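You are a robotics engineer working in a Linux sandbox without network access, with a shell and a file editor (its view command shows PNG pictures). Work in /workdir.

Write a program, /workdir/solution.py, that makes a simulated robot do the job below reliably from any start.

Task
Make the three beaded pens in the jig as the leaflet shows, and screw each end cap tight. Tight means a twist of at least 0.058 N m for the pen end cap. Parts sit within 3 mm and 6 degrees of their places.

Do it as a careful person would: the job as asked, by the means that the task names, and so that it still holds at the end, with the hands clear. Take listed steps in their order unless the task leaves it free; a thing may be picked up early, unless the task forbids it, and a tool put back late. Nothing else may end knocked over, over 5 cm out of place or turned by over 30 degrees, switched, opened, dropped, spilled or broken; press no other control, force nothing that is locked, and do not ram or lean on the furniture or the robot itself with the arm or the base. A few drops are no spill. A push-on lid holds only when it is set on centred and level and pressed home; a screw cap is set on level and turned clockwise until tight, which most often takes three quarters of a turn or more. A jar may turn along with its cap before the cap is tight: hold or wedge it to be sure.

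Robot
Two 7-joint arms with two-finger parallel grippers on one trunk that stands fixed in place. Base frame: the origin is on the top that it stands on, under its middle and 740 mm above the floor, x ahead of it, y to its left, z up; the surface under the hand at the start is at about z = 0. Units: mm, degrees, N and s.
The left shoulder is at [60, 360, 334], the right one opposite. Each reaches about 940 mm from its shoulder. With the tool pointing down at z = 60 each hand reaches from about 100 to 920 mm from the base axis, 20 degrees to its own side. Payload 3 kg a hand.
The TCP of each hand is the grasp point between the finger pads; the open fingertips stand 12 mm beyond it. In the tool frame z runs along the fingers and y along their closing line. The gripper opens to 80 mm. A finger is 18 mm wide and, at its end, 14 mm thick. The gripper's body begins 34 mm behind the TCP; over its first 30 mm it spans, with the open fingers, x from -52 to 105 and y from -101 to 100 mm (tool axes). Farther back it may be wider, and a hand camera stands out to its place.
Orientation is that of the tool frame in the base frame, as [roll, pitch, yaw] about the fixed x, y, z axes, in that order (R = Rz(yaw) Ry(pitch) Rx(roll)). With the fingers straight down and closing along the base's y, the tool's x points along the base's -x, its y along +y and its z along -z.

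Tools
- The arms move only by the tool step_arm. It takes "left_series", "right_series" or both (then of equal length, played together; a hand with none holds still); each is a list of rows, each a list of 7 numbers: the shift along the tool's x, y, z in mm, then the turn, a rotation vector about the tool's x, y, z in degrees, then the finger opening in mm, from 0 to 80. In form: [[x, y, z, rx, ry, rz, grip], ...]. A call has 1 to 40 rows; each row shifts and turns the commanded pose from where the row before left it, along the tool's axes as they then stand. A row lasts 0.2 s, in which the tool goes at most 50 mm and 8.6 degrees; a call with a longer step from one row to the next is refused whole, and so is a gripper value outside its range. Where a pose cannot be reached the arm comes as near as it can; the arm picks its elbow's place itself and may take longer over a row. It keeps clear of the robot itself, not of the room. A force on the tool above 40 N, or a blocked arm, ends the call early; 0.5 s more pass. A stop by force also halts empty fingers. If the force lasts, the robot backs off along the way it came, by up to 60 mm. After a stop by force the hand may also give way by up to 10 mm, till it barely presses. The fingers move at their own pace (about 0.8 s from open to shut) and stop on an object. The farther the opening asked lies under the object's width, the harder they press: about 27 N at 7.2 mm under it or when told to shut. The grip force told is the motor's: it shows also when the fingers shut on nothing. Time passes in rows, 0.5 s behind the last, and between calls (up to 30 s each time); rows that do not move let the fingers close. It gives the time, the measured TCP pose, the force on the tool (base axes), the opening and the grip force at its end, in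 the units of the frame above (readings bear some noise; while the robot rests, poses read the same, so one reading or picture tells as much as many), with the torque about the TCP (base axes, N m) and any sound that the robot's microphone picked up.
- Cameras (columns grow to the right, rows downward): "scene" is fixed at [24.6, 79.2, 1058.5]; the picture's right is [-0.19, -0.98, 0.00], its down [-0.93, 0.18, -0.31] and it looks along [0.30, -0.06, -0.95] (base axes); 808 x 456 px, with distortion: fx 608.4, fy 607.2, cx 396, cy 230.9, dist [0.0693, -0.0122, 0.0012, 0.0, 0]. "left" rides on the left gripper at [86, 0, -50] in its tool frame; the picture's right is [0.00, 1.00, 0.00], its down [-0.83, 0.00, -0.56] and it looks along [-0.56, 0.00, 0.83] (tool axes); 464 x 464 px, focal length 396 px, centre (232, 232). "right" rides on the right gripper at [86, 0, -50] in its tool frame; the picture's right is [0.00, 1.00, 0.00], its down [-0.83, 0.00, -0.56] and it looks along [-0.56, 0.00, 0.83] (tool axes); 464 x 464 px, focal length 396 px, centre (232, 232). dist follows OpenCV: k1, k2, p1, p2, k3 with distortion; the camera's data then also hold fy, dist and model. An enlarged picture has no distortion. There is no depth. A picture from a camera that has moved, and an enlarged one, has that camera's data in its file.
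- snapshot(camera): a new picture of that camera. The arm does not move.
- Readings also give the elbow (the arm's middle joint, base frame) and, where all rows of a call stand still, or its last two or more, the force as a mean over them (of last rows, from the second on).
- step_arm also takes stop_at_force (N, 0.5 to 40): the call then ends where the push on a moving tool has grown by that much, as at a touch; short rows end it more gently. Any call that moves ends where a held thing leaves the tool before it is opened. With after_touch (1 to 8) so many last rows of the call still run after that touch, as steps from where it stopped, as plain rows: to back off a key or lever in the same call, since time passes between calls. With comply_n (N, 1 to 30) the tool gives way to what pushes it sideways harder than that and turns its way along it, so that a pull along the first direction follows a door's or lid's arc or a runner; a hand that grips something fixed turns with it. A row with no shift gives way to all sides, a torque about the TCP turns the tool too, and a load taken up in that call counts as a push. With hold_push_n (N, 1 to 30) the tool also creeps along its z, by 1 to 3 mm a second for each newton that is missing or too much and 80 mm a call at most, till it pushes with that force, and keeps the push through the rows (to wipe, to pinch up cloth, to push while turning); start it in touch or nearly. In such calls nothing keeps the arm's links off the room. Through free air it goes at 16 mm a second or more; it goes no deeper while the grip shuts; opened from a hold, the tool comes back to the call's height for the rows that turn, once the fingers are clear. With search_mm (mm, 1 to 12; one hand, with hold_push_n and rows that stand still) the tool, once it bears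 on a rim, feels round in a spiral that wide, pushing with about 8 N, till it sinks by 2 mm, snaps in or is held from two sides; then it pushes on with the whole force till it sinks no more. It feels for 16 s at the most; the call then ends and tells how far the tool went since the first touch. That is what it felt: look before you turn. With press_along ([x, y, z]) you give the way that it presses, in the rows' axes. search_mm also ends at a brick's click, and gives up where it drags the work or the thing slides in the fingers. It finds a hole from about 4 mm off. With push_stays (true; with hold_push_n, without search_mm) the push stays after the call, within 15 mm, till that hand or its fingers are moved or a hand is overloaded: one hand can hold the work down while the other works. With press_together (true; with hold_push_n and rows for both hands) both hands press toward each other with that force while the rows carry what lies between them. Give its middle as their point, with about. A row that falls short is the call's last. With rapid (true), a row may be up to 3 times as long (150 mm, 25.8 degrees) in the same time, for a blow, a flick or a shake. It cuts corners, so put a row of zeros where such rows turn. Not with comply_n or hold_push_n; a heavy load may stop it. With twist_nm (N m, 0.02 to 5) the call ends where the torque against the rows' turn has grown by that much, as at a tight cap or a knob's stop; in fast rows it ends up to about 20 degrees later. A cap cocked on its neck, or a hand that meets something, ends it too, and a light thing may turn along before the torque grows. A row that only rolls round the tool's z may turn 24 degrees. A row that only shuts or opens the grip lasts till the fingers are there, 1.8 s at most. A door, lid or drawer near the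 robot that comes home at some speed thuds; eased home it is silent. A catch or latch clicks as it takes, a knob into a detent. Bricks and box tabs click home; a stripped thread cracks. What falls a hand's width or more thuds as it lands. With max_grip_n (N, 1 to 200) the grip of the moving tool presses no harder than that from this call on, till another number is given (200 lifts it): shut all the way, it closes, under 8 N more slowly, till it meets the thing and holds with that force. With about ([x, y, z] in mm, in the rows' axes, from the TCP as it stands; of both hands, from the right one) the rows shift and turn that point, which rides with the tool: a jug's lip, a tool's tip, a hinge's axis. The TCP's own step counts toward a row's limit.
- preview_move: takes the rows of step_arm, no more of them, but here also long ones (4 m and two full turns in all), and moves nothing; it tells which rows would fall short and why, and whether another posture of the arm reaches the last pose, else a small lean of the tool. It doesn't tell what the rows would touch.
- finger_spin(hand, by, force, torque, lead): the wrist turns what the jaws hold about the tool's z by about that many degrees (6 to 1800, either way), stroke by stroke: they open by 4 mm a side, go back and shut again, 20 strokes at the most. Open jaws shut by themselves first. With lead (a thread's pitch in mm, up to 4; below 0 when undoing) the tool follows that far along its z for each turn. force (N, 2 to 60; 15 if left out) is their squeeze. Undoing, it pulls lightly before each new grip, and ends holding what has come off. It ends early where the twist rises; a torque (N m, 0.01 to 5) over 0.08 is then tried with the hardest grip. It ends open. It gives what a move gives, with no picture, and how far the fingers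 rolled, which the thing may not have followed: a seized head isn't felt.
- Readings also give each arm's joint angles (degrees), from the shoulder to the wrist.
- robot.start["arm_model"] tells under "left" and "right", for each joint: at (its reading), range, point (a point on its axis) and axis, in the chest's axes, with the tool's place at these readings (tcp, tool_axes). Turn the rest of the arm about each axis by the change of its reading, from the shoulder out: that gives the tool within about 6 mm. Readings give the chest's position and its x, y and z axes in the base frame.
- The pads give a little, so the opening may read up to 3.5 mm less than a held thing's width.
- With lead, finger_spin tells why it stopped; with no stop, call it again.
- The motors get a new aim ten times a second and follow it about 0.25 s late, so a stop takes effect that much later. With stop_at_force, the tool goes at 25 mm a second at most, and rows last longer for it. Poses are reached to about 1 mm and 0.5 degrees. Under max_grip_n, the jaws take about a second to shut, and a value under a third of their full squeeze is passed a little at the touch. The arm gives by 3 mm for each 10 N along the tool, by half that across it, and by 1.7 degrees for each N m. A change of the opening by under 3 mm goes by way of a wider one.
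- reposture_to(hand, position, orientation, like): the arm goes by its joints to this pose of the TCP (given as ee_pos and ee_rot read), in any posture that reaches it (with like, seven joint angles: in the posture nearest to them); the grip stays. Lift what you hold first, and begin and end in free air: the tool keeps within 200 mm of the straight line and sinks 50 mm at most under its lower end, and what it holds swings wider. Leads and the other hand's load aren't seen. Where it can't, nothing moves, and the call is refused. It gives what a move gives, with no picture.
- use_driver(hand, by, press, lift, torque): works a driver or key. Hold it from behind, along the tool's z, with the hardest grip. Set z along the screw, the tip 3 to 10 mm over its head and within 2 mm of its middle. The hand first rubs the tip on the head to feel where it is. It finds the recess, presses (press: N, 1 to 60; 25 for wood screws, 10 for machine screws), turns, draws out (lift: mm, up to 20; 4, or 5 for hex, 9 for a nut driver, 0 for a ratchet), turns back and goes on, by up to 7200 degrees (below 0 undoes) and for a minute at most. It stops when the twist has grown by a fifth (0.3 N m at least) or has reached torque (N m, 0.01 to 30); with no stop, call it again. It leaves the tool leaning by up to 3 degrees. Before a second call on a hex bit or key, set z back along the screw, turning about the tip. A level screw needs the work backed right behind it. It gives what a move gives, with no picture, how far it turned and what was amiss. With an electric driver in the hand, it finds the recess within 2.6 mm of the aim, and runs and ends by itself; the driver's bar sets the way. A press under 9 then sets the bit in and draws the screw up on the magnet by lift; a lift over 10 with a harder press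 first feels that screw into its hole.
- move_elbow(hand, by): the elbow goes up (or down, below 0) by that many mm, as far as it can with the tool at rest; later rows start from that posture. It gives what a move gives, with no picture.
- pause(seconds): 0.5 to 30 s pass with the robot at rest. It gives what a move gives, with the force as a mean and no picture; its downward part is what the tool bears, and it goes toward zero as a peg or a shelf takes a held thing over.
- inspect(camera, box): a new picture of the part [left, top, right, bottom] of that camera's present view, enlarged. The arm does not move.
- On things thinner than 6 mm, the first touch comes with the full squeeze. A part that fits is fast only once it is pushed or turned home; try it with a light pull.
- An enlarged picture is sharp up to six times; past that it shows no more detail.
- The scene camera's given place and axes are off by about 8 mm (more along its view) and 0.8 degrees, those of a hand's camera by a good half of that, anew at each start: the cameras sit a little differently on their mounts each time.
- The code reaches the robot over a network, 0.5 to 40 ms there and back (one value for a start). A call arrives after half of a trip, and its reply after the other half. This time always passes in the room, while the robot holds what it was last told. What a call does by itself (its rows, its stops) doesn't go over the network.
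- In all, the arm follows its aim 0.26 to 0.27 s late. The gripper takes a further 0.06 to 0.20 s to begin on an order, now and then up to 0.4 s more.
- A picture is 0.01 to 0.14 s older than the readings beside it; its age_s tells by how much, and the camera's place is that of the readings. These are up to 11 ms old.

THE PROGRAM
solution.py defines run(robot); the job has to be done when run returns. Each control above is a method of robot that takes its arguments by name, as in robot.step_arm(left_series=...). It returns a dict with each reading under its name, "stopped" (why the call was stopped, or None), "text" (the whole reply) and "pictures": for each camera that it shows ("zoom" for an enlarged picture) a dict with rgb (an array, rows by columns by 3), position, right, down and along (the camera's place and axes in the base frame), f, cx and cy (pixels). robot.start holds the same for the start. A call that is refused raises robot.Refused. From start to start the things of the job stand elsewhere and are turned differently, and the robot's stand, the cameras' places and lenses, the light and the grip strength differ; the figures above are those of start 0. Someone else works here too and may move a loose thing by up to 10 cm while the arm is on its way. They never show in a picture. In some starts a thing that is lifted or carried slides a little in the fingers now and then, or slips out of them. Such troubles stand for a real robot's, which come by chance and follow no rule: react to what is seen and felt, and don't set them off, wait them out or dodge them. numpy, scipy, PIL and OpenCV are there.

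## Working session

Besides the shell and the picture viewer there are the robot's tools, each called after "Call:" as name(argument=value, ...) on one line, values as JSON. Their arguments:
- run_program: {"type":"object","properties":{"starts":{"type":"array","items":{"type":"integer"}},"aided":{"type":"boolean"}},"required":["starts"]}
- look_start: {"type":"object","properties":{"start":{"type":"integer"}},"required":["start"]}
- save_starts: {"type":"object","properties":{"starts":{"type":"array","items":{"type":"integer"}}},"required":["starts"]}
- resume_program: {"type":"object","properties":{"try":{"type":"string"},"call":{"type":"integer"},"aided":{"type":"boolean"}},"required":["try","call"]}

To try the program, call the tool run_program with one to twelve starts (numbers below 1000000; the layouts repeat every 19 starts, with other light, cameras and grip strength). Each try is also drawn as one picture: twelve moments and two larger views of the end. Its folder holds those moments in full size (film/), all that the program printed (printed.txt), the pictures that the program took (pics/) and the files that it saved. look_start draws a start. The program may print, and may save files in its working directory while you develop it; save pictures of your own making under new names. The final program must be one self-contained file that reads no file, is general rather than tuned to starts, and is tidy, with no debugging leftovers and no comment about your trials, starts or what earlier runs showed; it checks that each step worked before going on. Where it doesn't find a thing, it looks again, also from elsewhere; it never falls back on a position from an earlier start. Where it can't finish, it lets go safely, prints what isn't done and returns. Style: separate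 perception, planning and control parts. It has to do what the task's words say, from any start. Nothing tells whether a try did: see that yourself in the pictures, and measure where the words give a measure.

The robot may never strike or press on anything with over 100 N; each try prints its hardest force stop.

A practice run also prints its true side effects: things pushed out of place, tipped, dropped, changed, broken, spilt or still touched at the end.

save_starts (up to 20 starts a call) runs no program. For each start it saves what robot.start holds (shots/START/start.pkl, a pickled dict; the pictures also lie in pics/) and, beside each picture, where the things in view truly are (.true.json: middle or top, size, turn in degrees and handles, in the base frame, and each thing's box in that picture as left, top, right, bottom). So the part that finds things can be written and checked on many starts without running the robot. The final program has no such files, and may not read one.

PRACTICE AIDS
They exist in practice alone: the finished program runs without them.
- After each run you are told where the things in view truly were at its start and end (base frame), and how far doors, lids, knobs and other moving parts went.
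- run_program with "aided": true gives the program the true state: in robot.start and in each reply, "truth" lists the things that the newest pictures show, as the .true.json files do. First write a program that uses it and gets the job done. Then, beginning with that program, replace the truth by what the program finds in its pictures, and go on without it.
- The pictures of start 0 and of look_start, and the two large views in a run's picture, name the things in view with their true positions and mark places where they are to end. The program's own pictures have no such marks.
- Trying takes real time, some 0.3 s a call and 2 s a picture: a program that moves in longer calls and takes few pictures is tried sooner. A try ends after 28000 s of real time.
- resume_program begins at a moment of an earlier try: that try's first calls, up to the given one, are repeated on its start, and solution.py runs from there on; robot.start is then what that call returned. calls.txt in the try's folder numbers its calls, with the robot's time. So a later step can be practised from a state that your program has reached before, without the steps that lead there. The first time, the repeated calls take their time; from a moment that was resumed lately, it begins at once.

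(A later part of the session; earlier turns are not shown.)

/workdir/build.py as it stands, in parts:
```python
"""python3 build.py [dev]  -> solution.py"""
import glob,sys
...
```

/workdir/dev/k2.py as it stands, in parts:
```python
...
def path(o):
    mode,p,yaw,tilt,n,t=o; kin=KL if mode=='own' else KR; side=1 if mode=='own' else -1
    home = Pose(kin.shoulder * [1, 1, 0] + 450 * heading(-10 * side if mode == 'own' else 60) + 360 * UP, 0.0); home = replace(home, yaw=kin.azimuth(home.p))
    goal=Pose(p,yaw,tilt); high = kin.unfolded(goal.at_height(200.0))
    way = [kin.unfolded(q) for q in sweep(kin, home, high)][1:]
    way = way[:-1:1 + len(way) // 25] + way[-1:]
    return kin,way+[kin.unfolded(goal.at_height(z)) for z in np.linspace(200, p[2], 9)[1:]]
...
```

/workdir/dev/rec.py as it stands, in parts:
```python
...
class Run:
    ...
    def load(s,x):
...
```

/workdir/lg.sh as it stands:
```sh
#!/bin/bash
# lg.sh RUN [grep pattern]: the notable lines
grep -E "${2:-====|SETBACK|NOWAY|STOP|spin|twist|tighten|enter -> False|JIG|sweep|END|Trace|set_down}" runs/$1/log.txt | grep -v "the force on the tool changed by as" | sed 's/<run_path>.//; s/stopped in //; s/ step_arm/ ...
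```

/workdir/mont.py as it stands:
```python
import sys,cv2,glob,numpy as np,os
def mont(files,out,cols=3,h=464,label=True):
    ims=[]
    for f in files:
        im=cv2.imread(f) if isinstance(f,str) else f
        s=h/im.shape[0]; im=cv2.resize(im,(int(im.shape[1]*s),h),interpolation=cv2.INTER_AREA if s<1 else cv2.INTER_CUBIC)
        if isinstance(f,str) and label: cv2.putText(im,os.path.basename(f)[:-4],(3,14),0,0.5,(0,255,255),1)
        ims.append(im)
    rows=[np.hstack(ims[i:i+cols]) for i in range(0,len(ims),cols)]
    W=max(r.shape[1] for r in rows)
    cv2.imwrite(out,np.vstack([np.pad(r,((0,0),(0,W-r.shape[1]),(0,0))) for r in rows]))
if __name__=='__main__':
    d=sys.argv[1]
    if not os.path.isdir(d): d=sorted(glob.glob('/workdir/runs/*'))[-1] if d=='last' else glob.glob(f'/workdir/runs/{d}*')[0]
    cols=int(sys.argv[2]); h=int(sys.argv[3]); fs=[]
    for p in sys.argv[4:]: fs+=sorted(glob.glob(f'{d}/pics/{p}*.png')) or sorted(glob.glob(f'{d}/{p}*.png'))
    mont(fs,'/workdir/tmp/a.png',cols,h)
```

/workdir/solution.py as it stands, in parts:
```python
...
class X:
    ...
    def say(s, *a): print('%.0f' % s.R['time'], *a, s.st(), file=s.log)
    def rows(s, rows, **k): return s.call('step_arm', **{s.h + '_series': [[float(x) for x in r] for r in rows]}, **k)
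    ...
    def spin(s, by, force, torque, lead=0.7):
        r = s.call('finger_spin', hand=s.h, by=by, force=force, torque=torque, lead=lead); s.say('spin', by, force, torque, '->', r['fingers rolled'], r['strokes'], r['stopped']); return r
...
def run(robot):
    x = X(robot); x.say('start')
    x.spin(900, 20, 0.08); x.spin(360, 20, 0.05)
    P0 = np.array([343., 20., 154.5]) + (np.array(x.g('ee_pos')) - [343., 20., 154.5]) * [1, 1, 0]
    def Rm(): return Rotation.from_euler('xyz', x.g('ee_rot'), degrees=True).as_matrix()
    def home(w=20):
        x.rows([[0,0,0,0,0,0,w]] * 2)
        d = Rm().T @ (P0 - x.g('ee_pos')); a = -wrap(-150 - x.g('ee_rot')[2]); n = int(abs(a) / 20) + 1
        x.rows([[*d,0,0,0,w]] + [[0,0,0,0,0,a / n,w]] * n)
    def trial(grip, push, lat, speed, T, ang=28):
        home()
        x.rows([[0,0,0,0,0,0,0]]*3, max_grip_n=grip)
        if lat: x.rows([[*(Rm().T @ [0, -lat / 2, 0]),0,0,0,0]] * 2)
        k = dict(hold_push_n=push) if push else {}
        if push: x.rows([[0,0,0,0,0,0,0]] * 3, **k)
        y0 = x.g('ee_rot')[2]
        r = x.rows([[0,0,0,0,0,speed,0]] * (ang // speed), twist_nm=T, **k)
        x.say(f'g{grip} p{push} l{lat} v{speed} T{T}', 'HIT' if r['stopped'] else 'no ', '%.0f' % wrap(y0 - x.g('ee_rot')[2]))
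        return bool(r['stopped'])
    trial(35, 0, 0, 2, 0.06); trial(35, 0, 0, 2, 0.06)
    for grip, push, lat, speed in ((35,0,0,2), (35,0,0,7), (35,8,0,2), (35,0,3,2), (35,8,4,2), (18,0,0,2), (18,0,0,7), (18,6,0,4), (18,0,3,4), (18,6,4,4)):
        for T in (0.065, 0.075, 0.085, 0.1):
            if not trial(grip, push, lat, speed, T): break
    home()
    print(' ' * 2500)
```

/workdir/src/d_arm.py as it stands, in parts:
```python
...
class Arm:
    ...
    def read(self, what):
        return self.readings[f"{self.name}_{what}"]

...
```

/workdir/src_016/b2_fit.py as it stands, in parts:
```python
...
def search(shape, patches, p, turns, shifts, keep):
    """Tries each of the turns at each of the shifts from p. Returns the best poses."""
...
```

```bash
cd /workdir && cat runs/024_start11/log.txt | sed 's/beads//; s/J-90 //' | cut -c1-150
```

```text
481 start B21(-9) t0 z81 rel 86 cz153   hand 38 z154.7 w22.5 F[0.4, -0.1, 0.4]
532 spin 900 20 0.08 -> 900.0 6 None B22(-8) t0 z81 rel -91 cz151   hand -142 z153.4 w20.2 F[0.5, -0.3, -0.2]
556 spin 360 20 0.05 -> 94.0 3 the twist at the wrist rose to the torque asked for B22(-8) t0 z81 rel 173 cz151   hand -9 z152.6 w20.2 F[-0.3, -0.2, -
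561 g35 p0 l0 v2 T0.06 HIT 4 B18(-12) t0 z81 rel 173 cz151   hand -154 z154.6 w11.9 F[0.0, -0.5, -0.2]
566 g35 p0 l0 v2 T0.06 HIT 2 B17(-13) t0 z81 rel 173 cz151   hand -153 z154.5 w11.8 F[-0.4, -0.4, 0.2]
570 g35 p0 l0 v2 T0.065 HIT 3 B16(-14) t0 z81 rel 173 cz151   hand -153 z154.4 w12.0 F[0.7, -0.5, -0.5]
575 g35 p0 l0 v2 T0.075 HIT 5 B18(-12) t0 z81 rel 173 cz151   hand -155 z155.5 w11.9 F[0.8, 0.3, 0.7]
580 g35 p0 l0 v2 T0.085 HIT 4 B15(-15) t0 z81 rel 173 cz151   hand -154 z154.3 w11.5 F[0.2, 1.4, -0.2]
586 g35 p0 l0 v2 T0.1 HIT 9 B14(-16) t0 z81 rel 172 cz152   hand -159 z155.0 w11.5 F[1.0, -0.8, -1.1]
590 g35 p0 l0 v7 T0.065 HIT 15 B16(-14) t0 z81 rel 173 cz151   hand -165 z154.6 w12.4 F[-0.8, 0.3, 0.7]
595 g35 p0 l0 v7 T0.075 HIT 10 B17(-13) t0 z81 rel 172 cz151   hand -160 z154.6 w12.1 F[1.1, 0.4, 0.3]
599 g35 p0 l0 v7 T0.085 HIT 7 B15(-15) t0 z81 rel 173 cz151   hand -157 z154.5 w12.0 F[0.4, -0.1, -0.3]
604 g35 p0 l0 v7 T0.1 HIT 8 B16(-14) t0 z81 rel 173 cz151   hand -158 z154.3 w12.0 F[0.6, 0.0, -0.2]
610 g35 p8 l0 v2 T0.065 HIT 3 B19(-11) t0 z81 rel 173 cz151   hand -153 z155.1 w11.9 F[-0.2, -1.3, 1.6]
615 g35 p8 l0 v2 T0.075 HIT 3 B18(-12) t1 z81 rel 173 cz151   hand -153 z154.9 w12.0 F[-1.1, 0.0, 0.2]
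621 g35 p8 l0 v2 T0.085 HIT 5 B18(-12) t0 z81 rel 173 cz151   hand -155 z154.7 w12.1 F[0.3, -0.6, 0.4]
627 g35 p8 l0 v2 T0.1 HIT 3 B16(-14) t0 z81 rel 173 cz151   hand -154 z154.5 w12.0 F[0.5, -0.5, 0.9]
634 g35 p0 l3 v2 T0.065 HIT 8 B17(-13) t1 z81 rel 172 cz151   hand -158 z154.5 w12.4 F[-0.1, 1.8, 0.6]
640 g35 p0 l3 v2 T0.075 HIT 7 B19(-11) t1 z81 rel 172 cz151   hand -157 z154.3 w12.1 F[-0.6, 0.8, 0.9]
647 g35 p0 l3 v2 T0.085 HIT 11 B15(-15) t1 z81 rel 173 cz151   hand -161 z154.1 w12.4 F[-0.3, 0.4, -0.4]
654 g35 p0 l3 v2 T0.1 HIT 10 B15(-15) t1 z81 rel 173 cz151   hand -160 z155.0 w12.3 F[0.3, 1.9, 1.3]
661 g35 p8 l4 v2 T0.065 HIT 4 B21(-9) t2 z81 rel 172 cz151   hand -154 z154.3 w11.9 F[0.2, 0.8, 1.2]
668 g35 p8 l4 v2 T0.075 HIT 4 B21(-9) t2 z81 rel 173 cz151   hand -154 z154.6 w12.2 F[-0.2, 1.3, 1.3]
676 g35 p8 l4 v2 T0.085 HIT 8 B17(-13) t1 z81 rel 173 cz151   hand -158 z154.3 w12.0 F[-0.4, 1.3, 1.4]
684 g35 p8 l4 v2 T0.1 HIT 7 B17(-13) t2 z81 rel 172 cz151   hand -157 z154.3 w12.1 F[-1.2, 2.0, -0.7]
688 g18 p0 l0 v2 T0.065 HIT 6 B18(-12) t0 z81 rel 173 cz151   hand -156 z155.3 w12.2 F[-0.2, -0.5, -1.1]
693 g18 p0 l0 v2 T0.075 HIT 4 B17(-13) t0 z81 rel 173 cz151   hand -153 z154.9 w12.3 F[0.1, 0.1, 0.6]
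701 g18 p0 l0 v2 T0.085 HIT 14 B13(-17) t0 z81 rel 173 cz151   hand -164 z154.2 w12.6 F[-0.1, 0.3, 0.3]
710 g18 p0 l0 v2 T0.1 no  28 B12(-18) t0 z81 rel 172 cz151   hand -178 z154.6 w12.5 F[0.6, -0.9, -0.2]
715 g18 p0 l0 v7 T0.065 HIT 7 B22(-8) t0 z81 rel 172 cz151   hand -157 z154.1 w12.3 F[0.3, 0.7, -0.9]
720 g18 p0 l0 v7 T0.075 HIT 7 B21(-9) t0 z81 rel 173 cz151   hand -157 z155.5 w12.6 F[0.3, -0.3, -0.5]
725 g18 p0 l0 v7 T0.085 HIT 9 B21(-9) t0 z81 rel 172 cz151   hand -159 z154.1 w12.4 F[0.8, -0.3, -0.6]
730 g18 p0 l0 v7 T0.1 HIT 11 B19(-11) t0 z81 rel 172 cz151   hand -161 z155.2 w12.6 F[-0.7, -1.0, 1.1]
736 g18 p6 l0 v4 T0.065 HIT 4 B21(-9) t1 z81 rel 172 cz151   hand -154 z154.9 w12.3 F[-0.3, 0.1, 0.9]
742 g18 p6 l0 v4 T0.075 HIT 5 B20(-10) t0 z81 rel 173 cz151   hand -156 z154.0 w12.4 F[0.0, 0.2, 1.0]
751 g18 p6 l0 v4 T0.085 no  28 B16(-14) t1 z81 rel 172 cz151   hand -178 z152.9 w12.7 F[0.0, -2.0, 6.5]
757 g18 p0 l3 v4 T0.065 HIT 6 B18(-12) t1 z81 rel 173 cz151   hand -156 z151.7 w12.2 F[0.5, 1.6, -0.6]
764 g18 p0 l3 v4 T0.075 HIT 9 B23(-7) t2 z81 rel 173 cz151   hand -159 z155.2 w12.4 F[0.9, 1.2, 0.4]
772 g18 p0 l3 v4 T0.085 no  28 B15(-15) t2 z81 rel 173 cz151   hand -178 z154.3 w12.5 F[-0.8, 3.1, 0.3]
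781 g18 p6 l4 v4 T0.065 no  28 B18(-12) t2 z81 rel 173 cz151   hand -178 z153.2 w12.5 F[-0.2, 2.5, 4.8]
```

```bash
cd /workdir && python3 - <<'EOF'
s=open('solution.py').read()
s=s.replace("x.spin(900, 20, 0.08); x.spin(360, 20, 0.05)","x.spin(945, 20, 0.08)")
a=s.index("    trial(35, 0, 0, 2, 0.06); trial"); b=s.index("    home()\n    print")
s=s[:a]+"""    for T in (0.03, 0.03, 0.04, 0.04, 0.05, 0.05, 0.06, 0.06, 0.07, 0.07, 0.08, 0.08, 0.09, 0.09, 0.1, 0.1): trial(20, 0, 0, 3, T, 24)
    for k in range(4):
        home(); x.say('open')
        x.rows([[0,0,0,0,0,0,0]]*3, max_grip_n=10); x.say('light')
        r = x.rows([[0,0,0,0,0,1,0]] * 20, twist_nm=0.02); x.say('touch', bool(r['stopped']))
        x.rows([[0,0,0,0,0,-3,0]] * 3); x.say('back')
        x.rows([[0,0,0,0,0,0,20]] * 2); x.say('open')
"""+s[b:]
open('solution.py','w').write(s)
EOF
python3 - <<'EOF'
import re,glob,numpy as np
E=[]
for f in glob.glob('/workdir/runs/019_start*/log.txt'):
    for l in open(f):
        m=re.search(r'measure_barrel \S+ (\d)v barrel \[ *(\S+) +(\S+) +(\S+?) *\] lean \S+ yaw (\S+) sup (\S+) .*<(\w+) barrel err \[ *(\S+) +(\S+) +(\S+?) *\] yaw (\S+)',l)
        if m and float(m[4])>79.5 and abs(float(m[8]))<3 and abs(float(m[9]))<3: E.append((m[7],(float(m[5])-float(m[11])+30)%60-30,float(m[6])))
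for c in ('pink','teal','black'):
    e=np.array([x[1] for x in E if x[0]==c]); print(c,len(e),np.percentile(np.abs(e),[50,75,90,100]).round(1),e.mean().round(1), np.percentile([x[2] for x in E if x[0]==c],[0,10,50]))
EOF
```

```text
pink 75 [29.3 29.7 29.9 30. ] -0.4 [0.5   0.594 0.71 ]
teal 49 [28.8 29.6 29.7 30. ] 7.0 [0.55  0.638 0.72 ]
black 41 [26.8 27.7 29.2 29.9] 2.5 [0.59 0.7  0.72]
```

Call:
resume_program(try="019_start11", call=365, aided=true)

```text
start 11: the program ran to its end; ended at 663 s after 92 calls; force stops 0; side effects: none; picture: runs/025_start11/film.png
truly, at the start (base frame, mm): pen beading jig middle [335.0, -40.0, 24.0], turned -90.0 degrees; pink pen barrel middle [380.0, -275.0, 77.0], turned -90.0 degrees; round green bead middle [237.0, 82.0, 7.0], turned 14.0 degrees; daisy bead middle [219.0, 300.0, 11.0], turned -165.0 degrees; round pink bead middle [279.0, 368.0, 7.0], turned -37.0 degrees; teal pen barrel middle [380.0, -335.0, 77.0], turned -90.0 degrees; round orange bead middle [193.0, 240.0, 7.0], turned 79.0 degrees; wooden barrel bead middle [421.0, 146.0, 19.0], turned 61.0 degrees; round blue bead middle [218.0, 151.0, 7.0], turned -159.0 degrees; black pen barrel middle [380.0, -215.0, 77.0], turned -90.0 degrees; round red bead middle [203.0, 24.0, 7.0], turned 159.0 degrees; gold lantern bead middle [181.0, 202.0, 11.0], turned 115.0 degrees; round purple bead middle [361.0, 103.0, 15.0], turned -143.0 degrees; pen end cap middle [243.0, -35.0, 8.0], turned 100.0 degrees; pen end cap middle [311.0, -302.0, 16.0], turned -155.0 degrees; pen end cap middle [507.0, -470.0, 8.0], turned 146.0 degrees
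truly, at the end (base frame, mm): pen beading jig middle [335.0, -40.0, 24.0], turned -90.0 degrees; pink pen barrel middle [343.0, 21.0, 81.0], turned 29.0 degrees; round green bead middle [237.0, 82.0, 7.0], turned 14.0 degrees; daisy bead middle [219.0, 300.0, 11.0], turned -165.0 degrees; round pink bead middle [279.0, 368.0, 7.0], turned -37.0 degrees; teal pen barrel middle [343.0, -40.0, 81.0], turned 27.0 degrees; round orange bead middle [193.0, 240.0, 7.0], turned 79.0 degrees; wooden barrel bead middle [421.0, 146.0, 19.0], turned 61.0 degrees; round blue bead middle [218.0, 151.0, 7.0], turned -159.0 degrees; round red bead middle [203.0, 24.0, 7.0], turned 159.0 degrees; gold lantern bead middle [181.0, 202.0, 11.0], turned 115.0 degrees; round purple bead middle [361.0, 103.0, 15.0], turned -143.0 degrees; pen end cap middle [243.0, -35.0, 8.0], turned 100.0 degrees; pen end cap middle [311.0, -302.0, 16.0], turned -155.0 degrees; pen end cap middle [344.0, 21.0, 151.0], turned -158.0 degrees; round black bead middle [275.0, 187.0, 20.0], turned -90.0 degrees
```

```bash
cd /workdir && cat runs/025_start11/log.txt | sed 's/beads//; s/J-90 //; s/ F\[.*//' | cut -c1-150
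```

```text
481 start B21(-9) t0 z81 rel 86 cz153   hand 38 z154.7 w22.5
534 spin 945 20 0.08 -> 945.0 6 None B22(-8) t0 z81 rel -135 cz151   hand 173 z153.1 w20.1
540 g20 p0 l0 v3 T0.03 no  24 B22(-8) t1 z81 rel -159 cz151   hand -174 z154.3 w12.3
545 g20 p0 l0 v3 T0.03 HIT 9 B21(-9) t0 z81 rel -166 cz151   hand -159 z154.2 w12.4
551 g20 p0 l0 v3 T0.04 HIT 6 B20(-10) t0 z81 rel -170 cz151   hand -156 z154.1 w12.6
555 g20 p0 l0 v3 T0.04 HIT 3 B21(-9) t0 z81 rel -173 cz151   hand -153 z154.9 w12.5
560 g20 p0 l0 v3 T0.05 HIT 4 B20(-10) t0 z81 rel -175 cz151   hand -154 z154.9 w12.2
565 g20 p0 l0 v3 T0.05 HIT 4 B21(-9) t0 z81 rel -177 cz151   hand -154 z154.7 w12.5
570 g20 p0 l0 v3 T0.06 HIT 4 B20(-10) t0 z81 rel -180 cz151   hand -154 z154.6 w12.5
574 g20 p0 l0 v3 T0.06 HIT 4 B19(-11) t0 z81 rel 178 cz151   hand -155 z154.4 w12.3
581 g20 p0 l0 v3 T0.07 HIT 13 B14(-16) t0 z81 rel 173 cz151   hand -163 z154.2 w12.4
586 g20 p0 l0 v3 T0.07 HIT 8 B18(-12) t0 z81 rel 173 cz151   hand -158 z154.2 w12.5
593 g20 p0 l0 v3 T0.08 HIT 18 B13(-17) t0 z81 rel 173 cz151   hand -168 z154.5 w12.7
599 g20 p0 l0 v3 T0.08 HIT 6 B19(-11) t0 z81 rel 173 cz151   hand -155 z154.4 w12.4
604 g20 p0 l0 v3 T0.09 HIT 10 B18(-12) t0 z81 rel 173 cz151   hand -160 z154.3 w12.9
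612 g20 p0 l0 v3 T0.09 no  24 B9(-21) t0 z81 rel 172 cz151   hand -174 z154.6 w12.5
618 g20 p0 l0 v3 T0.1 HIT 15 B14(-16) t0 z81 rel 172 cz151   hand -165 z154.6 w12.4
625 g20 p0 l0 v3 T0.1 no  24 B11(-19) t0 z81 rel 173 cz151   hand -174 z154.1 w12.2
628 open B23(-7) t0 z81 rel 173 cz151   hand -150 z154.0 w20.8
630 light B23(-7) t0 z81 rel 173 cz151   hand -150 z154.0 w12.6
631 touch True B21(-9) t1 z81 rel 172 cz152   hand -153 z154.7 w12.6
632 back B29(-1) t1 z81 rel 173 cz151   hand -144 z154.5 w12.6
633 open B29(-1) t0 z81 rel 173 cz151   hand -144 z154.4 w20.5
635 open B29(-1) t0 z81 rel 173 cz151   hand -150 z154.3 w20.5
637 light B29(-1) t0 z81 rel 173 cz151   hand -150 z154.2 w12.6
640 touch True B20(-10) t0 z81 rel 173 cz151   hand -159 z154.6 w12.6
641 back B29(-1) t0 z81 rel 173 cz151   hand -150 z154.2 w12.6
642 open B29(-1) t0 z81 rel 173 cz151   hand -150 z154.2 w19.6
644 open B29(-1) t0 z81 rel 173 cz151   hand -150 z154.2 w19.6
646 light B29(-1) t0 z81 rel 173 cz151   hand -150 z154.2 w12.7
648 touch True B21(-9) t0 z82 rel 173 cz152   hand -158 z155.0 w12.7
649 back B30(0) t1 z82 rel 173 cz152   hand -149 z155.0 w12.7
650 open B30(0) t0 z81 rel 173 cz151   hand -149 z154.9 w19.6
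652 open B30(0) t0 z81 rel 173 cz151   hand -150 z154.6 w19.6
654 light B30(0) t0 z81 rel 173 cz151   hand -150 z154.5 w12.5
656 touch True B21(-9) t0 z81 rel 172 cz151   hand -159 z154.8 w12.5
658 back B29(-1) t0 z81 rel 173 cz151   hand -150 z154.7 w12.5
660 open B29(-1) t0 z81 rel 173 cz151   hand -150 z154.6 w21.9
```

```bash
cd /workdir && for s in 51 45 52 42; do echo "## $s"; ./lg.sh 019_start$s "====|SETBACK|NOWAY|STOP|enter -> False|JIG|sweep|END|set_down" 140 | grep -v finger_spin | head -60; done; ls runs/019_start51 runs/019_start51/film
```

```text
## 51
   2     4 sweep_table (0, 0, 0)
 126   186 fit ======== pink barrel -> pink  real 456 cpu 62
 168   260 fit ======== teal barrel -> teal  real 548 cpu 71
 207   322 fit ======== black barrel -> black  real 621 cpu 80
 243   381 fit ======== green round bead -> pink  real 701 cpu 89
 282   441 fit ======== orange round bead -> teal  real 775 cpu 99
 321   503 fit ======== red round bead -> black  real 847 cpu 109
 354   567 fit ======== white daisy bead -> pink  real 918 cpu 119
 385   634 fit ======== brown wooden bead -> teal  real 997 cpu 128
 414   686 fit ======== gold lantern bead -> black  real 1072 cpu 140
 454   757 fit ======== pink round bead -> pink  real 1155 cpu 150
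 480   816  set_down -> [195.1  11.   55.7] yaw -90 tilt 50
 523   900 fit ======== blue round bead -> teal  real 1436 cpu 178
 563   964 fit ======== purple round bead -> black  real 1503 cpu 185
 585  1010   STOP left row 14 (left hand): the held thing left the tool; the comma {'heard': 'thud, thud'} [371.7  11.4 192.8] F [0.7, 1.1, 
 585  1010 recover SETBACK Dropped: it slipped out of the fingers
 586  1011   STOP left  {'heard': 'thud, thud'} [371.6  11.7 192.8] F [0.9, 0.2, 0.5]
 587  1014   STOP left  {'heard': 'thud, thud'} [371.6  12.  200.3] F [-0.6, -0.2, 0.1]
 601  1031   NOWAY right [413.5 -38.5 310.5] yaw 0 tilt 34 -> [211.8 188.4 112.2] yaw 20 tilt 20 [  5   7  30 113  16  89  32]
 642  1112 fit ======== chrome end cap -> pink  real 1664 cpu 215
 644  1124   NOWAY left [500. 590. 450.] yaw 10 tilt 0 -> [ 196.  -241.3   92.1] yaw 10 tilt 40 [-73 -16  40 114  11  78 -26]
 648  1136   NOWAY left [ 188.5 -242.6   97.9] yaw -170 tilt -35 -> [ 126.4 -253.3   41.6] yaw -150 tilt -32 [ -80  -42  146  103   64   68 
 651  1154   NOWAY right [ 500.1 -590.2  450.5] yaw -10 tilt 0 -> [ 125.7 -252.3   41.3] yaw 105 tilt 50 [-28 -12   0 114   0  77 -18]
 656  1166   STOP right  {'right hand out of reach, approached as far as the arm can': "row 1 (row 1: the arm would meet the robot's body; s
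 662  1171   STOP right  {'right hand out of reach, approached as far as the arm can': "row 1 (row 1: the arm would meet the robot's body; s
 664  1172   STOP right  {'right hand out of reach, approached as far as the arm can': "row 2 (row 2: the arm would meet the robot's body; s
 664  1172 recover SETBACK Setback: the fingers met something
 667  1185   NOWAY left [499.7 589.7 449.6] yaw 10 tilt -0 -> [ 195.7 -241.4   91.7] yaw 10 tilt 40 [-27 -12   0 114   0  78 -18]
 671  1197   NOWAY left [ 188.2 -242.7   97.5] yaw -170 tilt -35 -> [ 126.3 -253.2   41.6] yaw -150 tilt -32 [  41   40   32  107   20   47 
 673  1212   NOWAY right [ 500. -590.  450.] yaw -10 tilt 0 -> [ 125.6 -252.2   41.3] yaw 105 tilt 50 [-24 -12  -3 115  -1  77 -17]
 674  1221   STOP right  {'right hand out of reach, approached as far as the arm can': "row 35 (row 35: the arm would meet the robot's body;
 674  1221 recover SETBACK Setback: the arm was stopped on its way
 677  1234   NOWAY left [500. 590. 450.] yaw 10 tilt 0 -> [ 195.6 -241.2   91.6] yaw 10 tilt 40 [-20 -12  -7 114  -1  78 -17]
 681  1247   NOWAY left [ 188.1 -242.5   97.5] yaw -170 tilt -35 -> [ 126.4 -253.4   41.6] yaw -150 tilt -32 [  45   38   28  107   24   48 
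 683  1262   NOWAY right [ 500. -590.  450.] yaw -10 tilt 0 -> [ 125.6 -252.2   41.3] yaw 105 tilt 50 [-29 -12   1 115   0  77 -18]
 913  1643 END real 2700 cpu 251
## 45
   2     4 sweep_table (0, 0, 0)
 126   191 fit ======== pink barrel -> pink  real 403 cpu 57
 165   256 fit ======== teal barrel -> teal  real 505 cpu 66
 207   333 fit ======== black barrel -> black  real 594 cpu 75
 249   409 fit ======== green round bead -> pink  real 674 cpu 84
 289   486 fit ======== orange round bead -> teal  real 753 cpu 93
 294   514 recover SETBACK Setback: no way to grip it was found
 336   616 fit ======== red round bead -> black  real 944 cpu 134
 375   691 fit ======== white daisy bead -> pink  real 1025 cpu 145
 376   698   NOWAY right [ 500. -590.  450.] yaw -10 tilt 0 -> [309.8 343.2 120.9] yaw 10 tilt 0 [-50 -13  20 115   4  77 -21]
 414   762 fit ======== brown wooden bead -> teal  real 1110 cpu 155
 453   840 fit ======== gold lantern bead -> black  real 1201 cpu 166
 484   896 fit ======== pink round bead -> pink  real 1277 cpu 177
 525   975 fit ======== blue round bead -> teal  real 1373 cpu 189
 539  1013 recover SETBACK Setback: it is no longer where it was seen
 565  1091   NOWAY right [ 499.9 -589.9  450.2] yaw -10 tilt 0 -> [204.9 280.2  91.6] yaw -10 tilt 40 [-28 -12   0 114   0  77 -18]
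 570  1106 recover SETBACK Setback: no way to grip it was found
 576  1123 recover SETBACK Setback: no way to grip it was found
 582  1139 recover SETBACK Setback: no way to grip it was found
 588  1155 recover SETBACK Setback: no way to grip it was found
 594  1170 recover SETBACK Setback: no way to grip it was found
 600  1187 recover SETBACK Setback: no way to grip it was found
 606  1203 recover SETBACK Setback: no way to grip it was found
 612  1219 recover SETBACK Setback: no way to grip it was found
 618  1234 recover SETBACK Setback: no way to grip it was found
 620  1242 fit ======== purple round bead -> black  real 1791 cpu 269
 620  1242   NOWAY right [157.  232.8 199.9] yaw 110 tilt -35 -> [ 500. -590.  450.] yaw -10 tilt 0 [ 42  17  42 131  50   8 -78]
 621  1245   STOP right  {'right hand out of reach, approached as far as the arm can': 'row 5 (row 5: the arm would meet the other arm; shor
 661  1305 fit ======== chrome end cap -> pink  real 1848 cpu 275
 934  1703 END real 2702 cpu 290
## 52
   2     4 sweep_table (0, 0, 0)
 122   190 fit ======== pink barrel -> pink  real 449 cpu 61
 163   262 fit ======== teal barrel -> teal  real 537 cpu 70
 199   320 fit ======== black barrel -> black  real 612 cpu 78
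 237   381 fit ======== green round bead -> pink  real 688 cpu 88
 277   456 fit ======== orange round bead -> teal  real 772 cpu 99
 309   521 fit ======== red round bead -> black  real 857 cpu 110
 335   579   NOWAY left [248.5 -90.8 195. ] yaw -162 tilt 0 -> [248.8 -96.2 170.8] yaw -90 tilt 81 [ -38   -6  106  139    9   40 -101]
 349   604 fit ======== white daisy bead -> pink  real 947 cpu 123
 358   637   NOWAY right [295.9 353.9 120.3] yaw 150 tilt 0 -> [295.  356.3  40.3] yaw 117 tilt 12 [ 44  61  45  70 -43  65 -59]
 375   667   STOP right row 16 (right hand): the arm was blocked (hand on something {} [167.   77.4  66.5] F [-0.1, -0.7, 0.5]
 375   667 recover SETBACK Setback: the arm was stopped on its way
 378   676   STOP right row 9 (right hand): the arm was blocked (hand on something  {} [166.3  92.8  76.1] F [-1.2, -0.6, 0.6]
 393   702   NOWAY right [ 500. -590.  450.] yaw -10 tilt 0 -> [171.8 174.8 117.7] yaw 10 tilt 20 [-49 -13  19 115   4  77 -21]
 397   718   NOWAY right [167.3 149.5 117.7] yaw 150 tilt -20 -> [171.8 174.8 117.7] yaw 190 tilt -20 [ -65  -21  141  132   57   39 -120]
 399   725   NOWAY right [196.9 179.2 104.5] yaw 190 tilt -35 -> [-75.  205.3 163.5] yaw 170 tilt 55 [ -78  -39  142  108   53   76 -155]
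 423   786  set_down -> [170.8  18.9  56.1] yaw -150 tilt -32
 451   848 recover SETBACK Setback: as it is held, it cannot be put on
 456   863  set_down -> [314.8  46.1  55.5] yaw -150 tilt -24
 517   982 fit ======== brown wooden bead -> teal  real 1543 cpu 204
 551  1036 fit ======== gold lantern bead -> black  real 1606 cpu 213
 589  1103 fit ======== pink round bead -> pink  real 1682 cpu 223
 628  1159 fit ======== blue round bead -> teal  real 1737 cpu 232
 670  1231 fit ======== purple round bead -> black  real 1800 cpu 239
 706  1294 fit ======== chrome end cap -> pink  real 1852 cpu 244
 956  1705 END real 2702 cpu 258
## 42
   2     4 sweep_table (0, 0, 0)
 101   143 recover SETBACK Setback: the jig is not where it was seen
 104   156 END real 425 cpu 58
runs/019_start51:
calls.txt
film
film.png
log.txt
pics
printed.txt
rec.pkl
solution.py

runs/019_start51/film:
00_0s.png
01_49s.png
02_119s.png
03_201s.png
04_281s.png
05_397s.png
06_553s.png
07_765s.png
08_997s.png
09_1228s.png
10_1481s.png
11_1643s.png
```

View /workdir/runs/019_start51/film.png

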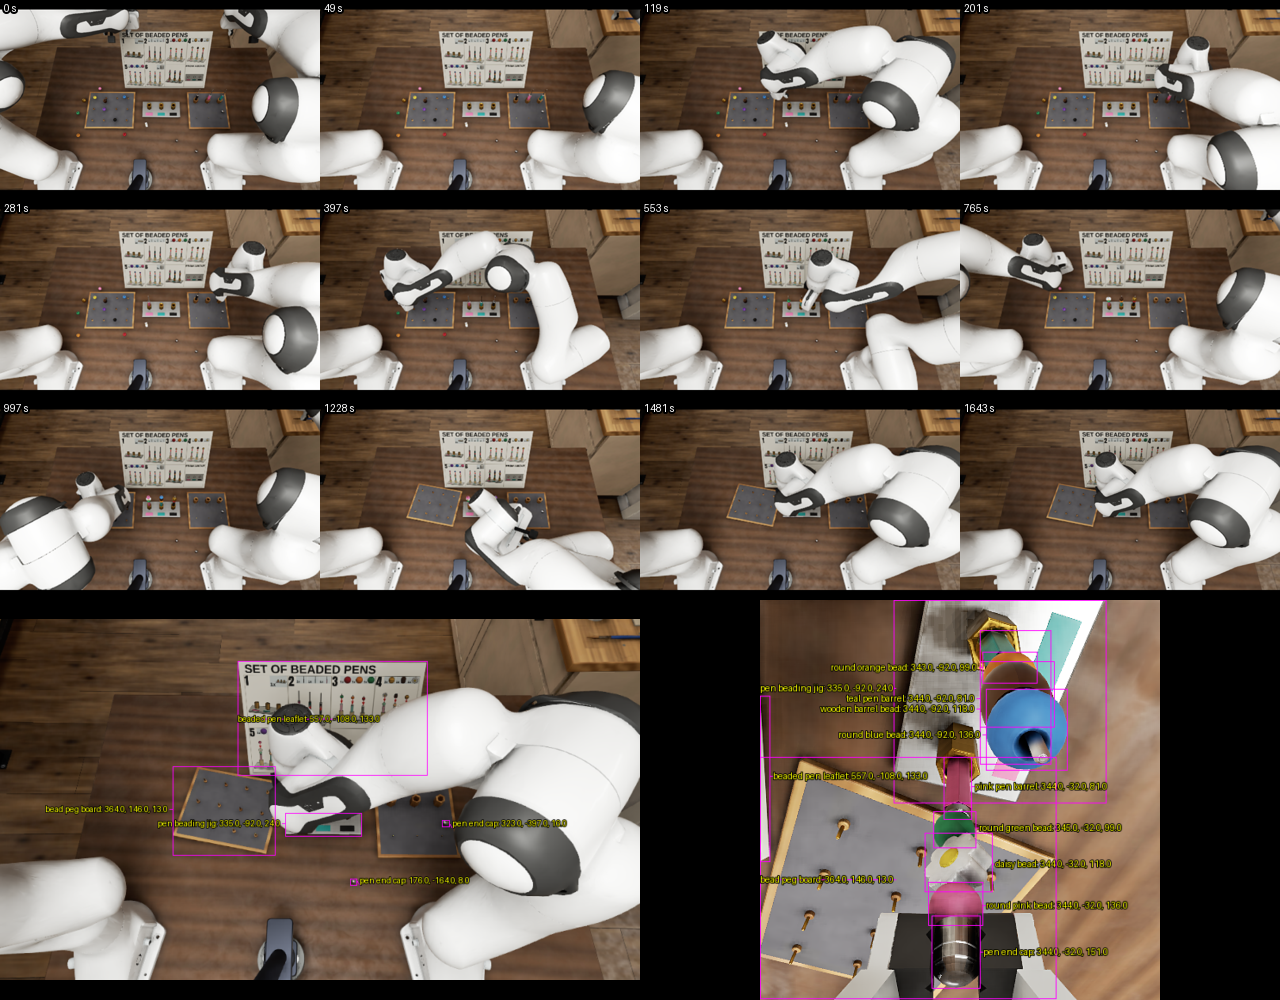

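```bash
cd /workdir && sed -n '/^ 563/,/^ 642/p' runs/019_start51/log.txt | cut -c1-230; sed -n '/^ 525/,/^ 570/p' runs/019_start45/log.txt | cut -c1-200; cat runs/019_start51/printed.txt | head -20 | cut -c1-300
```

```text
 563   964   #124 measure_seat 0.1s 1v  [343.6 -89.4 135.6] lean 0.8 yaw 58.9 sup 0.73 <blue bead err [-0.4 -0.4 -0.4] yaw 168 tilt 0>
 563   964 fit ======== purple round bead -> black  real 1503 cpu 185
 568   986   #125 measure_part 0.5s 2v round bead [329.1 195.2  21.1] lean 0.0 yaw 0.9 sup 0.66 hsv [278.1099853515625, 0.5799999833106995, 0.5400000214576721] <purple bead err [0.1 0.2 0.1] yaw -110 tilt 1>
 569   992  approach -> left [329.1 195.2  24.1] yaw -30 tilt 0 cost 1.4 direct True at [0. 0. 3.] q [-61 -34 113 161  83  31 -55]
 575   996   #126 measure_again 0.0s sup 0.74 moved [0.2 0.1 0. ] tip [0.2 0.1 0. ] <purple bead err [0.3 0.4 0.2] yaw -110 tilt 1>
 584  1006   #127 measure_load 0.2s sup 0.48 at [ 0.1 -0.2  6.1] axis [-15   0 -99] moved [-0.  -0.2  3.6] <purple bead err [ 2.3 -0.8 -1.7] yaw -99 tilt 9>
 584  1006  pick -> width 14.7 of 16.5 F 20.8
 585  1010   STOP left step_arm stopped in row 14 (left hand): the held thing left the tool; the comma {'heard': 'thud, thud'} [371.7  11.4 192.8] F [0.7, 1.1, 0.1]
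 585  1010 recover SETBACK <run_path>.Dropped: it slipped out of the fingers
 586  1011   STOP left step_arm  {'heard': 'thud, thud'} [371.6  11.7 192.8] F [0.9, 0.2, 0.5]
 587  1014   STOP left step_arm  {'heard': 'thud, thud'} [371.6  12.  200.3] F [-0.6, -0.2, 0.1]
 601  1031   #128 find_small_parts 9.4s rou0.74(176,176)
 601  1031   NOWAY right [413.5 -38.5 310.5] yaw 0 tilt 34 -> [211.8 188.4 112.2] yaw 20 tilt 20 [  5   7  30 113  16  89  32]
 605  1052   #129 measure_part 1.1s 2v round bead [176.7 176.7   7.3] lean 81.5 yaw 6.0 sup 0.77 hsv [279.79998779296875, 0.4699999988079071, 0.8500000238418579] <purple bead err [-0.3  0.7 -0.7] yaw -151 tilt 99>
 607  1058   #130 measure_part 2.2s 3v round bead [176.7 176.7   7.3] lean 80.3 yaw 6.7 sup 0.75 hsv [281.17999267578125, 0.4699999988079071, 0.8500000238418579] <purple bead err [-0.3  0.7 -0.7] yaw -151 tilt 99>
 608  1065  approach -> right [176.7 176.7  13.7] yaw 98 tilt 0 cost 3.9 direct True at [0.  0.  6.4] q [ 20  53  56 120 -66  46  21]
 614  1070   #131 measure_again 0.0s sup 0.73 moved [-0.1  0.2  0. ] tip [-0.1  0.2  0. ] <purple bead err [-0.4  0.9 -0.7] yaw -151 tilt 99>
 623  1080   #132 measure_load 0.1s sup 0.73 at [ 0.2 -0.1  6. ] axis [-99  -2 -15] moved [-0.  -0.1 -0.3] <purple bead err [ 0.4 -0.2 -0.4] yaw -151 tilt 99>
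 623  1080  pick -> width 14.7 of 16.5 F 20.7
 627  1087   #133 measure_barrel 1.1s 2v barrel [ 343.1 -152.5   80.8] lean 0.2 yaw -4.7 sup 0.76 tip [ 343.3 -152.4  149.8] <black barrel err [ 0.1  0.5 -0.2] yaw -32 tilt 0>
 628  1087   #134 measure_load 0.1s sup 0.74 at [ 0.2 -0.1  6. ] axis [-99  -2 -15] moved [-0.  -0.1 -0.3] <purple bead err [-0.3  0.6 -0.3] yaw 149 tilt 99>
 630  1095   #135 measure_load 0.1s sup 0.61 at [ 0.2 -0.   6. ] axis [-98   0 -18] moved [-0.  -0.  -0.3] <purple bead err [ 0.6 -0.2  0.4] yaw -97 tilt 179>
 630  1095 enter goal [ 344.7 -158.2  142.9] yaw 105 tilt -81 mouth [ 343.3 -152.4  149.8]
 638  1104  enter -> True [-1.6  0.4  0.5] F [-0.1, 0.7, 1.3]
 642  1112   #136 measure_seat 0.1s 1v  [ 342.4 -152.   135.3] lean 0.5 yaw 8.2 sup 0.72 <purple bead err [ 0.4  1.  -0.7] yaw -97 tilt 180>
 525   975   #113 measure_seat 0.1s 1v  [292.1 -30.3 135.9] lean 1.0 yaw 58.4 sup 0.75 <pink bead err [ 0.1 -0.3 -0.1] yaw 8 tilt 0>
 525   975 fit ======== blue round bead -> teal  real 1373 cpu 189
 532  1002   #114 measure_part 0.7s 2v round bead [203.5 316.2   7.3] lean 0.0 yaw -6.1 sup 0.75 hsv [210.0, 0.6700000166893005, 0.7200000286102295] <blue bead err [-0.5  0.2  0.3] yaw 46 tilt 0>
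 533  1009  approach -> right [203.5 316.2  15.3] yaw 150 tilt -12 cost 3.4 direct True at [ 1.7 -0.   7.9] q [ 47  54  34  93 -25  38 -63]
 539  1013   #115 measure_again 0.0s sup 0.02 moved [ 0.1 -0.2 -0. ] tip [ 0.1 -0.2 -0. ] <blue bead err [67.6 24.   0.2] yaw 45 tilt 0>
 539  1013 recover SETBACK <run_path>.Setback: it is no longer where it was seen
 548  1048   #116 measure_part 3.8s 2v None <blue bead err [67.5 24.2  0.3] yaw 45 tilt 0>
 550  1056   #117 measure_part 7.2s 3v None <blue bead err [67.5 24.2  0.3] yaw 45 tilt 0>
 563  1076   #118 find_small_parts 2.3s rou0.76(135,292)
 565  1091   NOWAY right [ 499.9 -589.9  450.2] yaw -10 tilt 0 -> [204.9 280.2  91.6] yaw -10 tilt 40 [-28 -12   0 114   0  77 -18]
 565  1091   NOWAY right [ 499.9 -589.9  450.2] yaw -10 tilt 0 -> [156.9 233.1  97.5] yaw 110 tilt -35 [-28 -12   0 114   0  77 -18]
 565  1091   NOWAY right [ 499.9 -589.9  450.2] yaw -10 tilt 0 -> [175.9 244.1  97.5] yaw 130 tilt -35 [-28 -12   0 114   0  77 -18]
 570  1106   #119 measure_part 0.7s 2v round bead [134.9 292.5   7.2] lean 0.0 yaw -5.8 sup 0.72 hsv [212.58999633789062, 0.6700000166893005, 0.6800000071525574] <blue bead err [-1.1  0.5  0.2] yaw 45
purple round bead: it slipped out of the fingers
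chrome end cap: the fingers met something
chrome end cap: the arm was stopped on its way
on.py", line 2163, in g
    r = f(self, *a, **k)
  File "solution.py", line 2076, in tighten
    twist = arm.twist(24) - zero
            ~~~~~~~~~^^^^
  File "solution.py", line 2187, in _tw2
    r = _tw(self, n)
  File "solution.py", line 1610, in twist
    return float(np.mean([self.call("pause", seconds=0.5)[f"{self.name}_moment"][2] for _ in range(samples)]))
                          ~~~~~~~~~^^^^^^^^^^^^^^^^^^^^^^
  File "solution.py", line 2119, in _call2
    if _time.time() - _D['t0'] > 2700: raise _Timeout()
                                       ^^^^^^^^^^^^^^^^
<run_path>._Timeout

                                                                                                                                                                                                                                                                                                            
```

```bash
cd /workdir && cat dev/rec.py | head -60; python3 - <<'EOF'
import pickle
R=pickle.load(open('/workdir/runs/019_start51/rec.pkl','rb'))
for i in (126,127):
    n,a,k,r=R[i]; v=a[1]; print(n,v['view'],[ (t['name'],t['centre'],t['tilt']) for t in v['truth']])
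EOF
ls runs/019_start51/pics | wc -l; ls runs/019_start51/pics | sed -n '400,410p'
```

```text
import os; os.environ['OMP_NUM_THREADS']='1'; os.environ['OPENBLAS_NUM_THREADS']='1'
import sys,time,glob,pickle; sys.path.insert(0,'/workdir')
from mont import mont
exec(''.join(open(f).read() for f in sorted(glob.glob('/workdir/src/[abc]*.py'))))
np.set_printoptions(precision=2, suppress=True, linewidth=200)
KINDS={k.name:k for k in (ROUND,WOODEN,LANTERN,DAISY,CAP,BARREL)}
class Run:
    def __init__(s,d):
        s.dir=d if os.path.isdir(d) else glob.glob(f'/workdir/runs/{d}')[0]
        s.rec=pickle.load(open(s.dir+'/rec.pkl','rb'))
        s.files=[f for f in sorted(glob.glob(s.dir+'/pics/*.png'),key=lambda f:int(os.path.basename(f).split('_')[0])) if not os.path.basename(f).startswith('000_')]
    def rgb(s,i): return cv2.imread(s.files[i-1])[:,:,::-1].copy()
    def load(s,x):
        if isinstance(x,(list,tuple)): return [s.load(y) for y in x]
        if not isinstance(x,dict): return x
        if 'view' in x:
            v=View.__new__(View); i=x['view']; v.rgb=s.rgb(i)
            if x['size']>v.rgb.shape[0]: v.rgb=stitch({'rgb':s.rgb(i-1)},[{'rgb':s.rgb(i+k)} for k in range(4)])['rgb']
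            v.camera=Camera(); vars(v.camera).update(x['cam']); v.opening,v.f,v.centre,v.nominal,v.truth=x['opening'],x['f'],x['centre'],x['nominal'],x['truth']; v.file=s.files[i-1]; v.place(); return v
        if 'part' in x: return Part(KINDS[x['part']],x['p'],x['R'],x['hsv'],x['support'])
        if 'fit' in x: return Fit(x['p'],x['R'],x['support'])
        if 'kind' in x: return KINDS[x['kind']]
        if 'pen' in x: return Pen(x['pen'],x['index'],s.load(x['stack']),s.load(x['barrel']))
        if 'camera' in x: c=Camera(); vars(c).update(x['camera']); return c
        if 'scene' in x: return Scene([Column(np.array([60,360.]),400,72,(0,23)),Column(np.array([60,-360.]),400,72,(0,23)),Column(np.array([4,0.]),400,50)],**{k:s.load(v) for k,v in x['scene'].items()})
        return x
    def get(s,i): n,a,k,r=s.rec[i]; return s.load(a),k,s.load(r)
    def of(s,name): return [i for i,r in enumerate(s.rec) if r[0]==name]
def runs(pat): return [Run(d) for d in sorted(glob.glob(f'/workdir/runs/{pat}')) if os.path.exists(d+'/rec.pkl')]
def draw(shape,view,p,R,reach,size=464,centre=None,dots=True):
    centre=p if centre is None else centre
    patch=Patch(view,centre,reach); s=size/(2*reach/patch.mm_per_px); c=patch.project(centre)
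    M=np.array([[s,0,size/2-s*c[0]],[0,s,size/2-s*c[1]]]); im=cv2.warpAffine(patch.rgb[:,:,::-1].copy(),M,(size,size),flags=cv2.INTER_CUBIC)
    at,px,nr,w=patch.edges_of(shape,p,R)
    if len(at) and dots:
        o,wo=patch.nearest_edges(px,nr,0.22)
        for q,x in zip((px-c)*s+size/2,wo): cv2.circle(im,(int(q[0]*16),int(q[1]*16)),12,(0,int(255*x),int(255*(1-x))),-1,cv2.LINE_AA,4)
    return im
def truth_near(view,p,word=''):
    T=[t for t in view.truth if word in t['name'] and not any(w in t['name'] for w in('board','leaflet','jig'))]
    return min(T,key=lambda t:np.linalg.norm(np.array(t['centre'])-p)) if T else None
measure_again 203 [('pen beading jig', [335.0, -90.0, 24.0], 0), ('pink pen barrel', [343.0, -30.0, 81.0], 0), ('round green bead', [342.0, -30.0, 99.0], 0), ('daisy bead', [344.0, -30.0, 118.0], 0), ('round pink bead', [344.0, -29.0, 136.0], 0), ('teal pen barrel', [343.0, -90.0, 81.0], 0), ('round orange bead', [343.0, -90.0, 99.0], 0), ('wooden barrel bead', [343.0, -89.0, 118.0], 0), ('round blue bead', [344.0, -89.0, 136.0], 0), ('black pen barrel', [343.0, -150.0, 81.0], 0), ('round red bead', [344.0, -150.0, 99.0], 0), ('gold lantern bead', [343.0, -150.0, 118.0], 0), ('round purple bead', [329.0, 195.0, 21.0], 1), ('pen end cap', [176.0, -164.0, 8.0], 0), ('pen end cap', [126.0, -254.0, 8.0], 0), ('pen end cap', [323.0, -397.0, 16.0], 0)]
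measure_load 204 [('pen beading jig', [335.0, -90.0, 24.0], 0), ('pink pen barrel', [343.0, -30.0, 81.0], 0), ('round green bead', [342.0, -30.0, 99.0], 0), ('daisy bead', [344.0, -30.0, 118.0], 0), ('round pink bead', [344.0, -29.0, 136.0], 0), ('teal pen barrel', [343.0, -90.0, 81.0], 0), ('round orange bead', [343.0, -90.0, 99.0], 0), ('wooden barrel bead', [343.0, -89.0, 118.0], 0), ('round blue bead', [344.0, -89.0, 136.0], 0), ('black pen barrel', [343.0, -150.0, 81.0], 0), ('round red bead', [344.0, -150.0, 99.0], 0), ('gold lantern bead', [343.0, -150.0, 118.0], 0), ('round purple bead', [327.0, 196.0, 44.0], 9), ('pen end cap', [176.0, -164.0, 8.0], 0), ('pen end cap', [126.0, -254.0, 8.0], 0), ('pen end cap', [323.0, -397.0, 16.0], 0)]
490
669_zoom.png
672_zoom.json
672_zoom.png
686_zoom.json
686_zoom.png
691_zoom.json
691_zoom.png
694_zoom.json
694_zoom.png
702_zoom.json
702_zoom.png
```

```bash
cd /workdir && cat mont.py; python3 - <<'EOF'
import sys; sys.path.insert(0,'dev')
from rec import *
r=Run('019_start51')
ims=[cv2.imread(r.files[i-1]) for i in (203,204,205)]
cv2.imwrite('tmp/a.png',np.hstack([cv2.resize(i,(464,464)) for i in ims]))
EOF
```

```text
import sys,cv2,glob,numpy as np,os
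def mont(files,out,cols=3,h=464,label=True):
    ims=[]
    for f in files:
        im=cv2.imread(f) if isinstance(f,str) else f
        s=h/im.shape[0]; im=cv2.resize(im,(int(im.shape[1]*s),h),interpolation=cv2.INTER_AREA if s<1 else cv2.INTER_CUBIC)
        if isinstance(f,str) and label: cv2.putText(im,os.path.basename(f)[:-4],(3,14),0,0.5,(0,255,255),1)
        ims.append(im)
    rows=[np.hstack(ims[i:i+cols]) for i in range(0,len(ims),cols)]
    W=max(r.shape[1] for r in rows)
    cv2.imwrite(out,np.vstack([np.pad(r,((0,0),(0,W-r.shape[1]),(0,0))) for r in rows]))
if __name__=='__main__':
    d=sys.argv[1]
    if not os.path.isdir(d): d=sorted(glob.glob('/workdir/runs/*'))[-1] if d=='last' else glob.glob(f'/workdir/runs/{d}*')[0]
    cols=int(sys.argv[2]); h=int(sys.argv[3]); fs=[]
    for p in sys.argv[4:]: fs+=sorted(glob.glob(f'{d}/pics/{p}*.png')) or sorted(glob.glob(f'{d}/{p}*.png'))
    mont(fs,'/workdir/tmp/a.png',cols,h)
```

View /workdir/tmp/a.png

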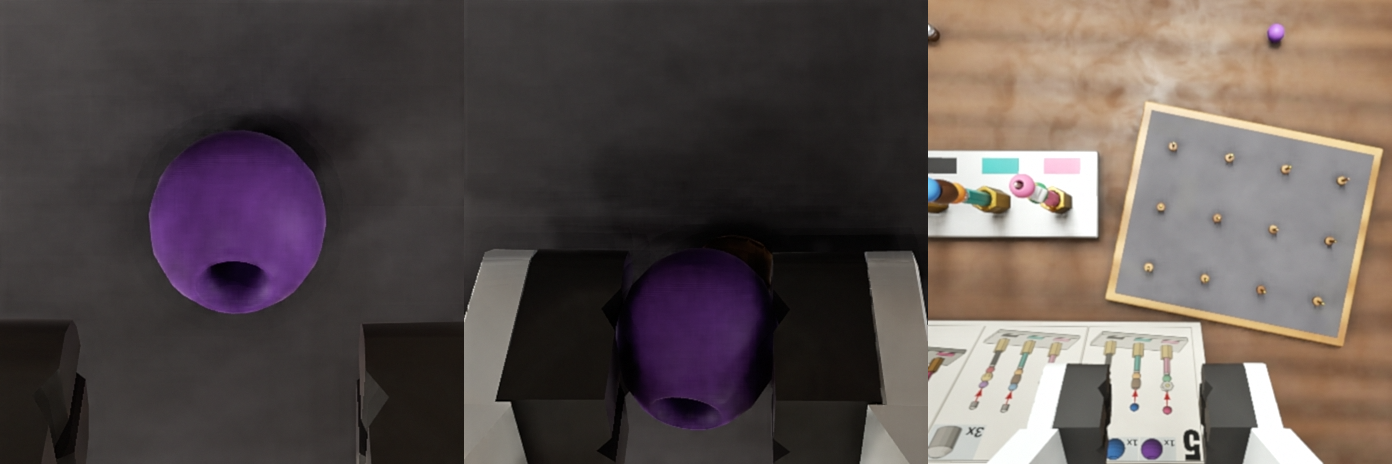

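```bash
cd /workdir && for d in runs/01[0-9]_start*; do [ -f $d/log.txt ] || continue; n=$(grep -c "pick ->" $d/log.txt); echo "$(basename $d) picks $n: $(grep -E "Dropped|no longer|JIG|not where|left the tool" $d/log.txt | sed 's/<run_path>.//; s/recover SETBACK//; s/ step_arm stopped in//' | cut -c1-75 | head -4 | tr '\n' '|')"; done 2>/dev/null | cut -c1-260; python3 - <<'EOF'
import re,glob
for f in sorted(glob.glob('/workdir/runs/01[6-9]_start*/log.txt')):
    prev=None;out=[]
    for l in open(f):
        if '====' in l: prev=None; what=l.split('========')[1].split('->')[0]
        m=re.search(r'measure_load .* moved \[ *(\S+) +(\S+) +(\S+?) *\]',l)
        if m:
            v=[float(x) for x in m.groups()]
            if prev is not None and max(abs(a-b) for a,b in zip(v,prev))>1.8: out.append(f"{what.strip()} {prev}->{v}")
            prev=v
    if out: print(f.split('/')[-2],out)
EOF
```

```text
015_start0 picks 2: 
015_start2 picks 2: 
016_start0 picks 10: 
016_start11 picks 7: 
016_start2 picks 4: 
016_start5 picks 12: 
019_start11 picks 6: 
019_start38 picks 14: 
019_start40 picks 14: 
019_start41 picks 14:  257   398  Setback: it is no longer where it was seen|
019_start42 picks 0:  101   143  Setback: the jig is not where it was seen|
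019_start45 picks 12:  539  1013  Setback: it is no longer where it was seen|
019_start47 picks 13: 
019_start48 picks 14: 
019_start5 picks 5: 
019_start51 picks 15:  585  1010   STOP left row 14 (left hand): the held thing left the tool; th| 585  1010  Dropped: it slipped out of the fingers|
019_start52 picks 16: 
019_start54 picks 14:  281   475  Setback: it is no longer where it was seen|
016_start11 ['pink barrel [1.3, 0.0, 10.9]->[-1.2, 0.1, 7.8]', 'pink barrel [-0.2, 0.1, 8.9]->[0.4, 0.1, 12.9]', 'pink barrel [1.8, 0.1, 11.4]->[3.4, -0.1, 7.7]', 'pink barrel [3.4, -0.1, 7.7]->[3.7, -0.0, 10.9]', 'pink barrel [3.5, 0.0, 11.1]->[0.7, 0.2, 10.6]']
019_start51 ['purple round bead [-0.0, -0.2, 3.6]->[-0.0, -0.1, -0.3]']
```

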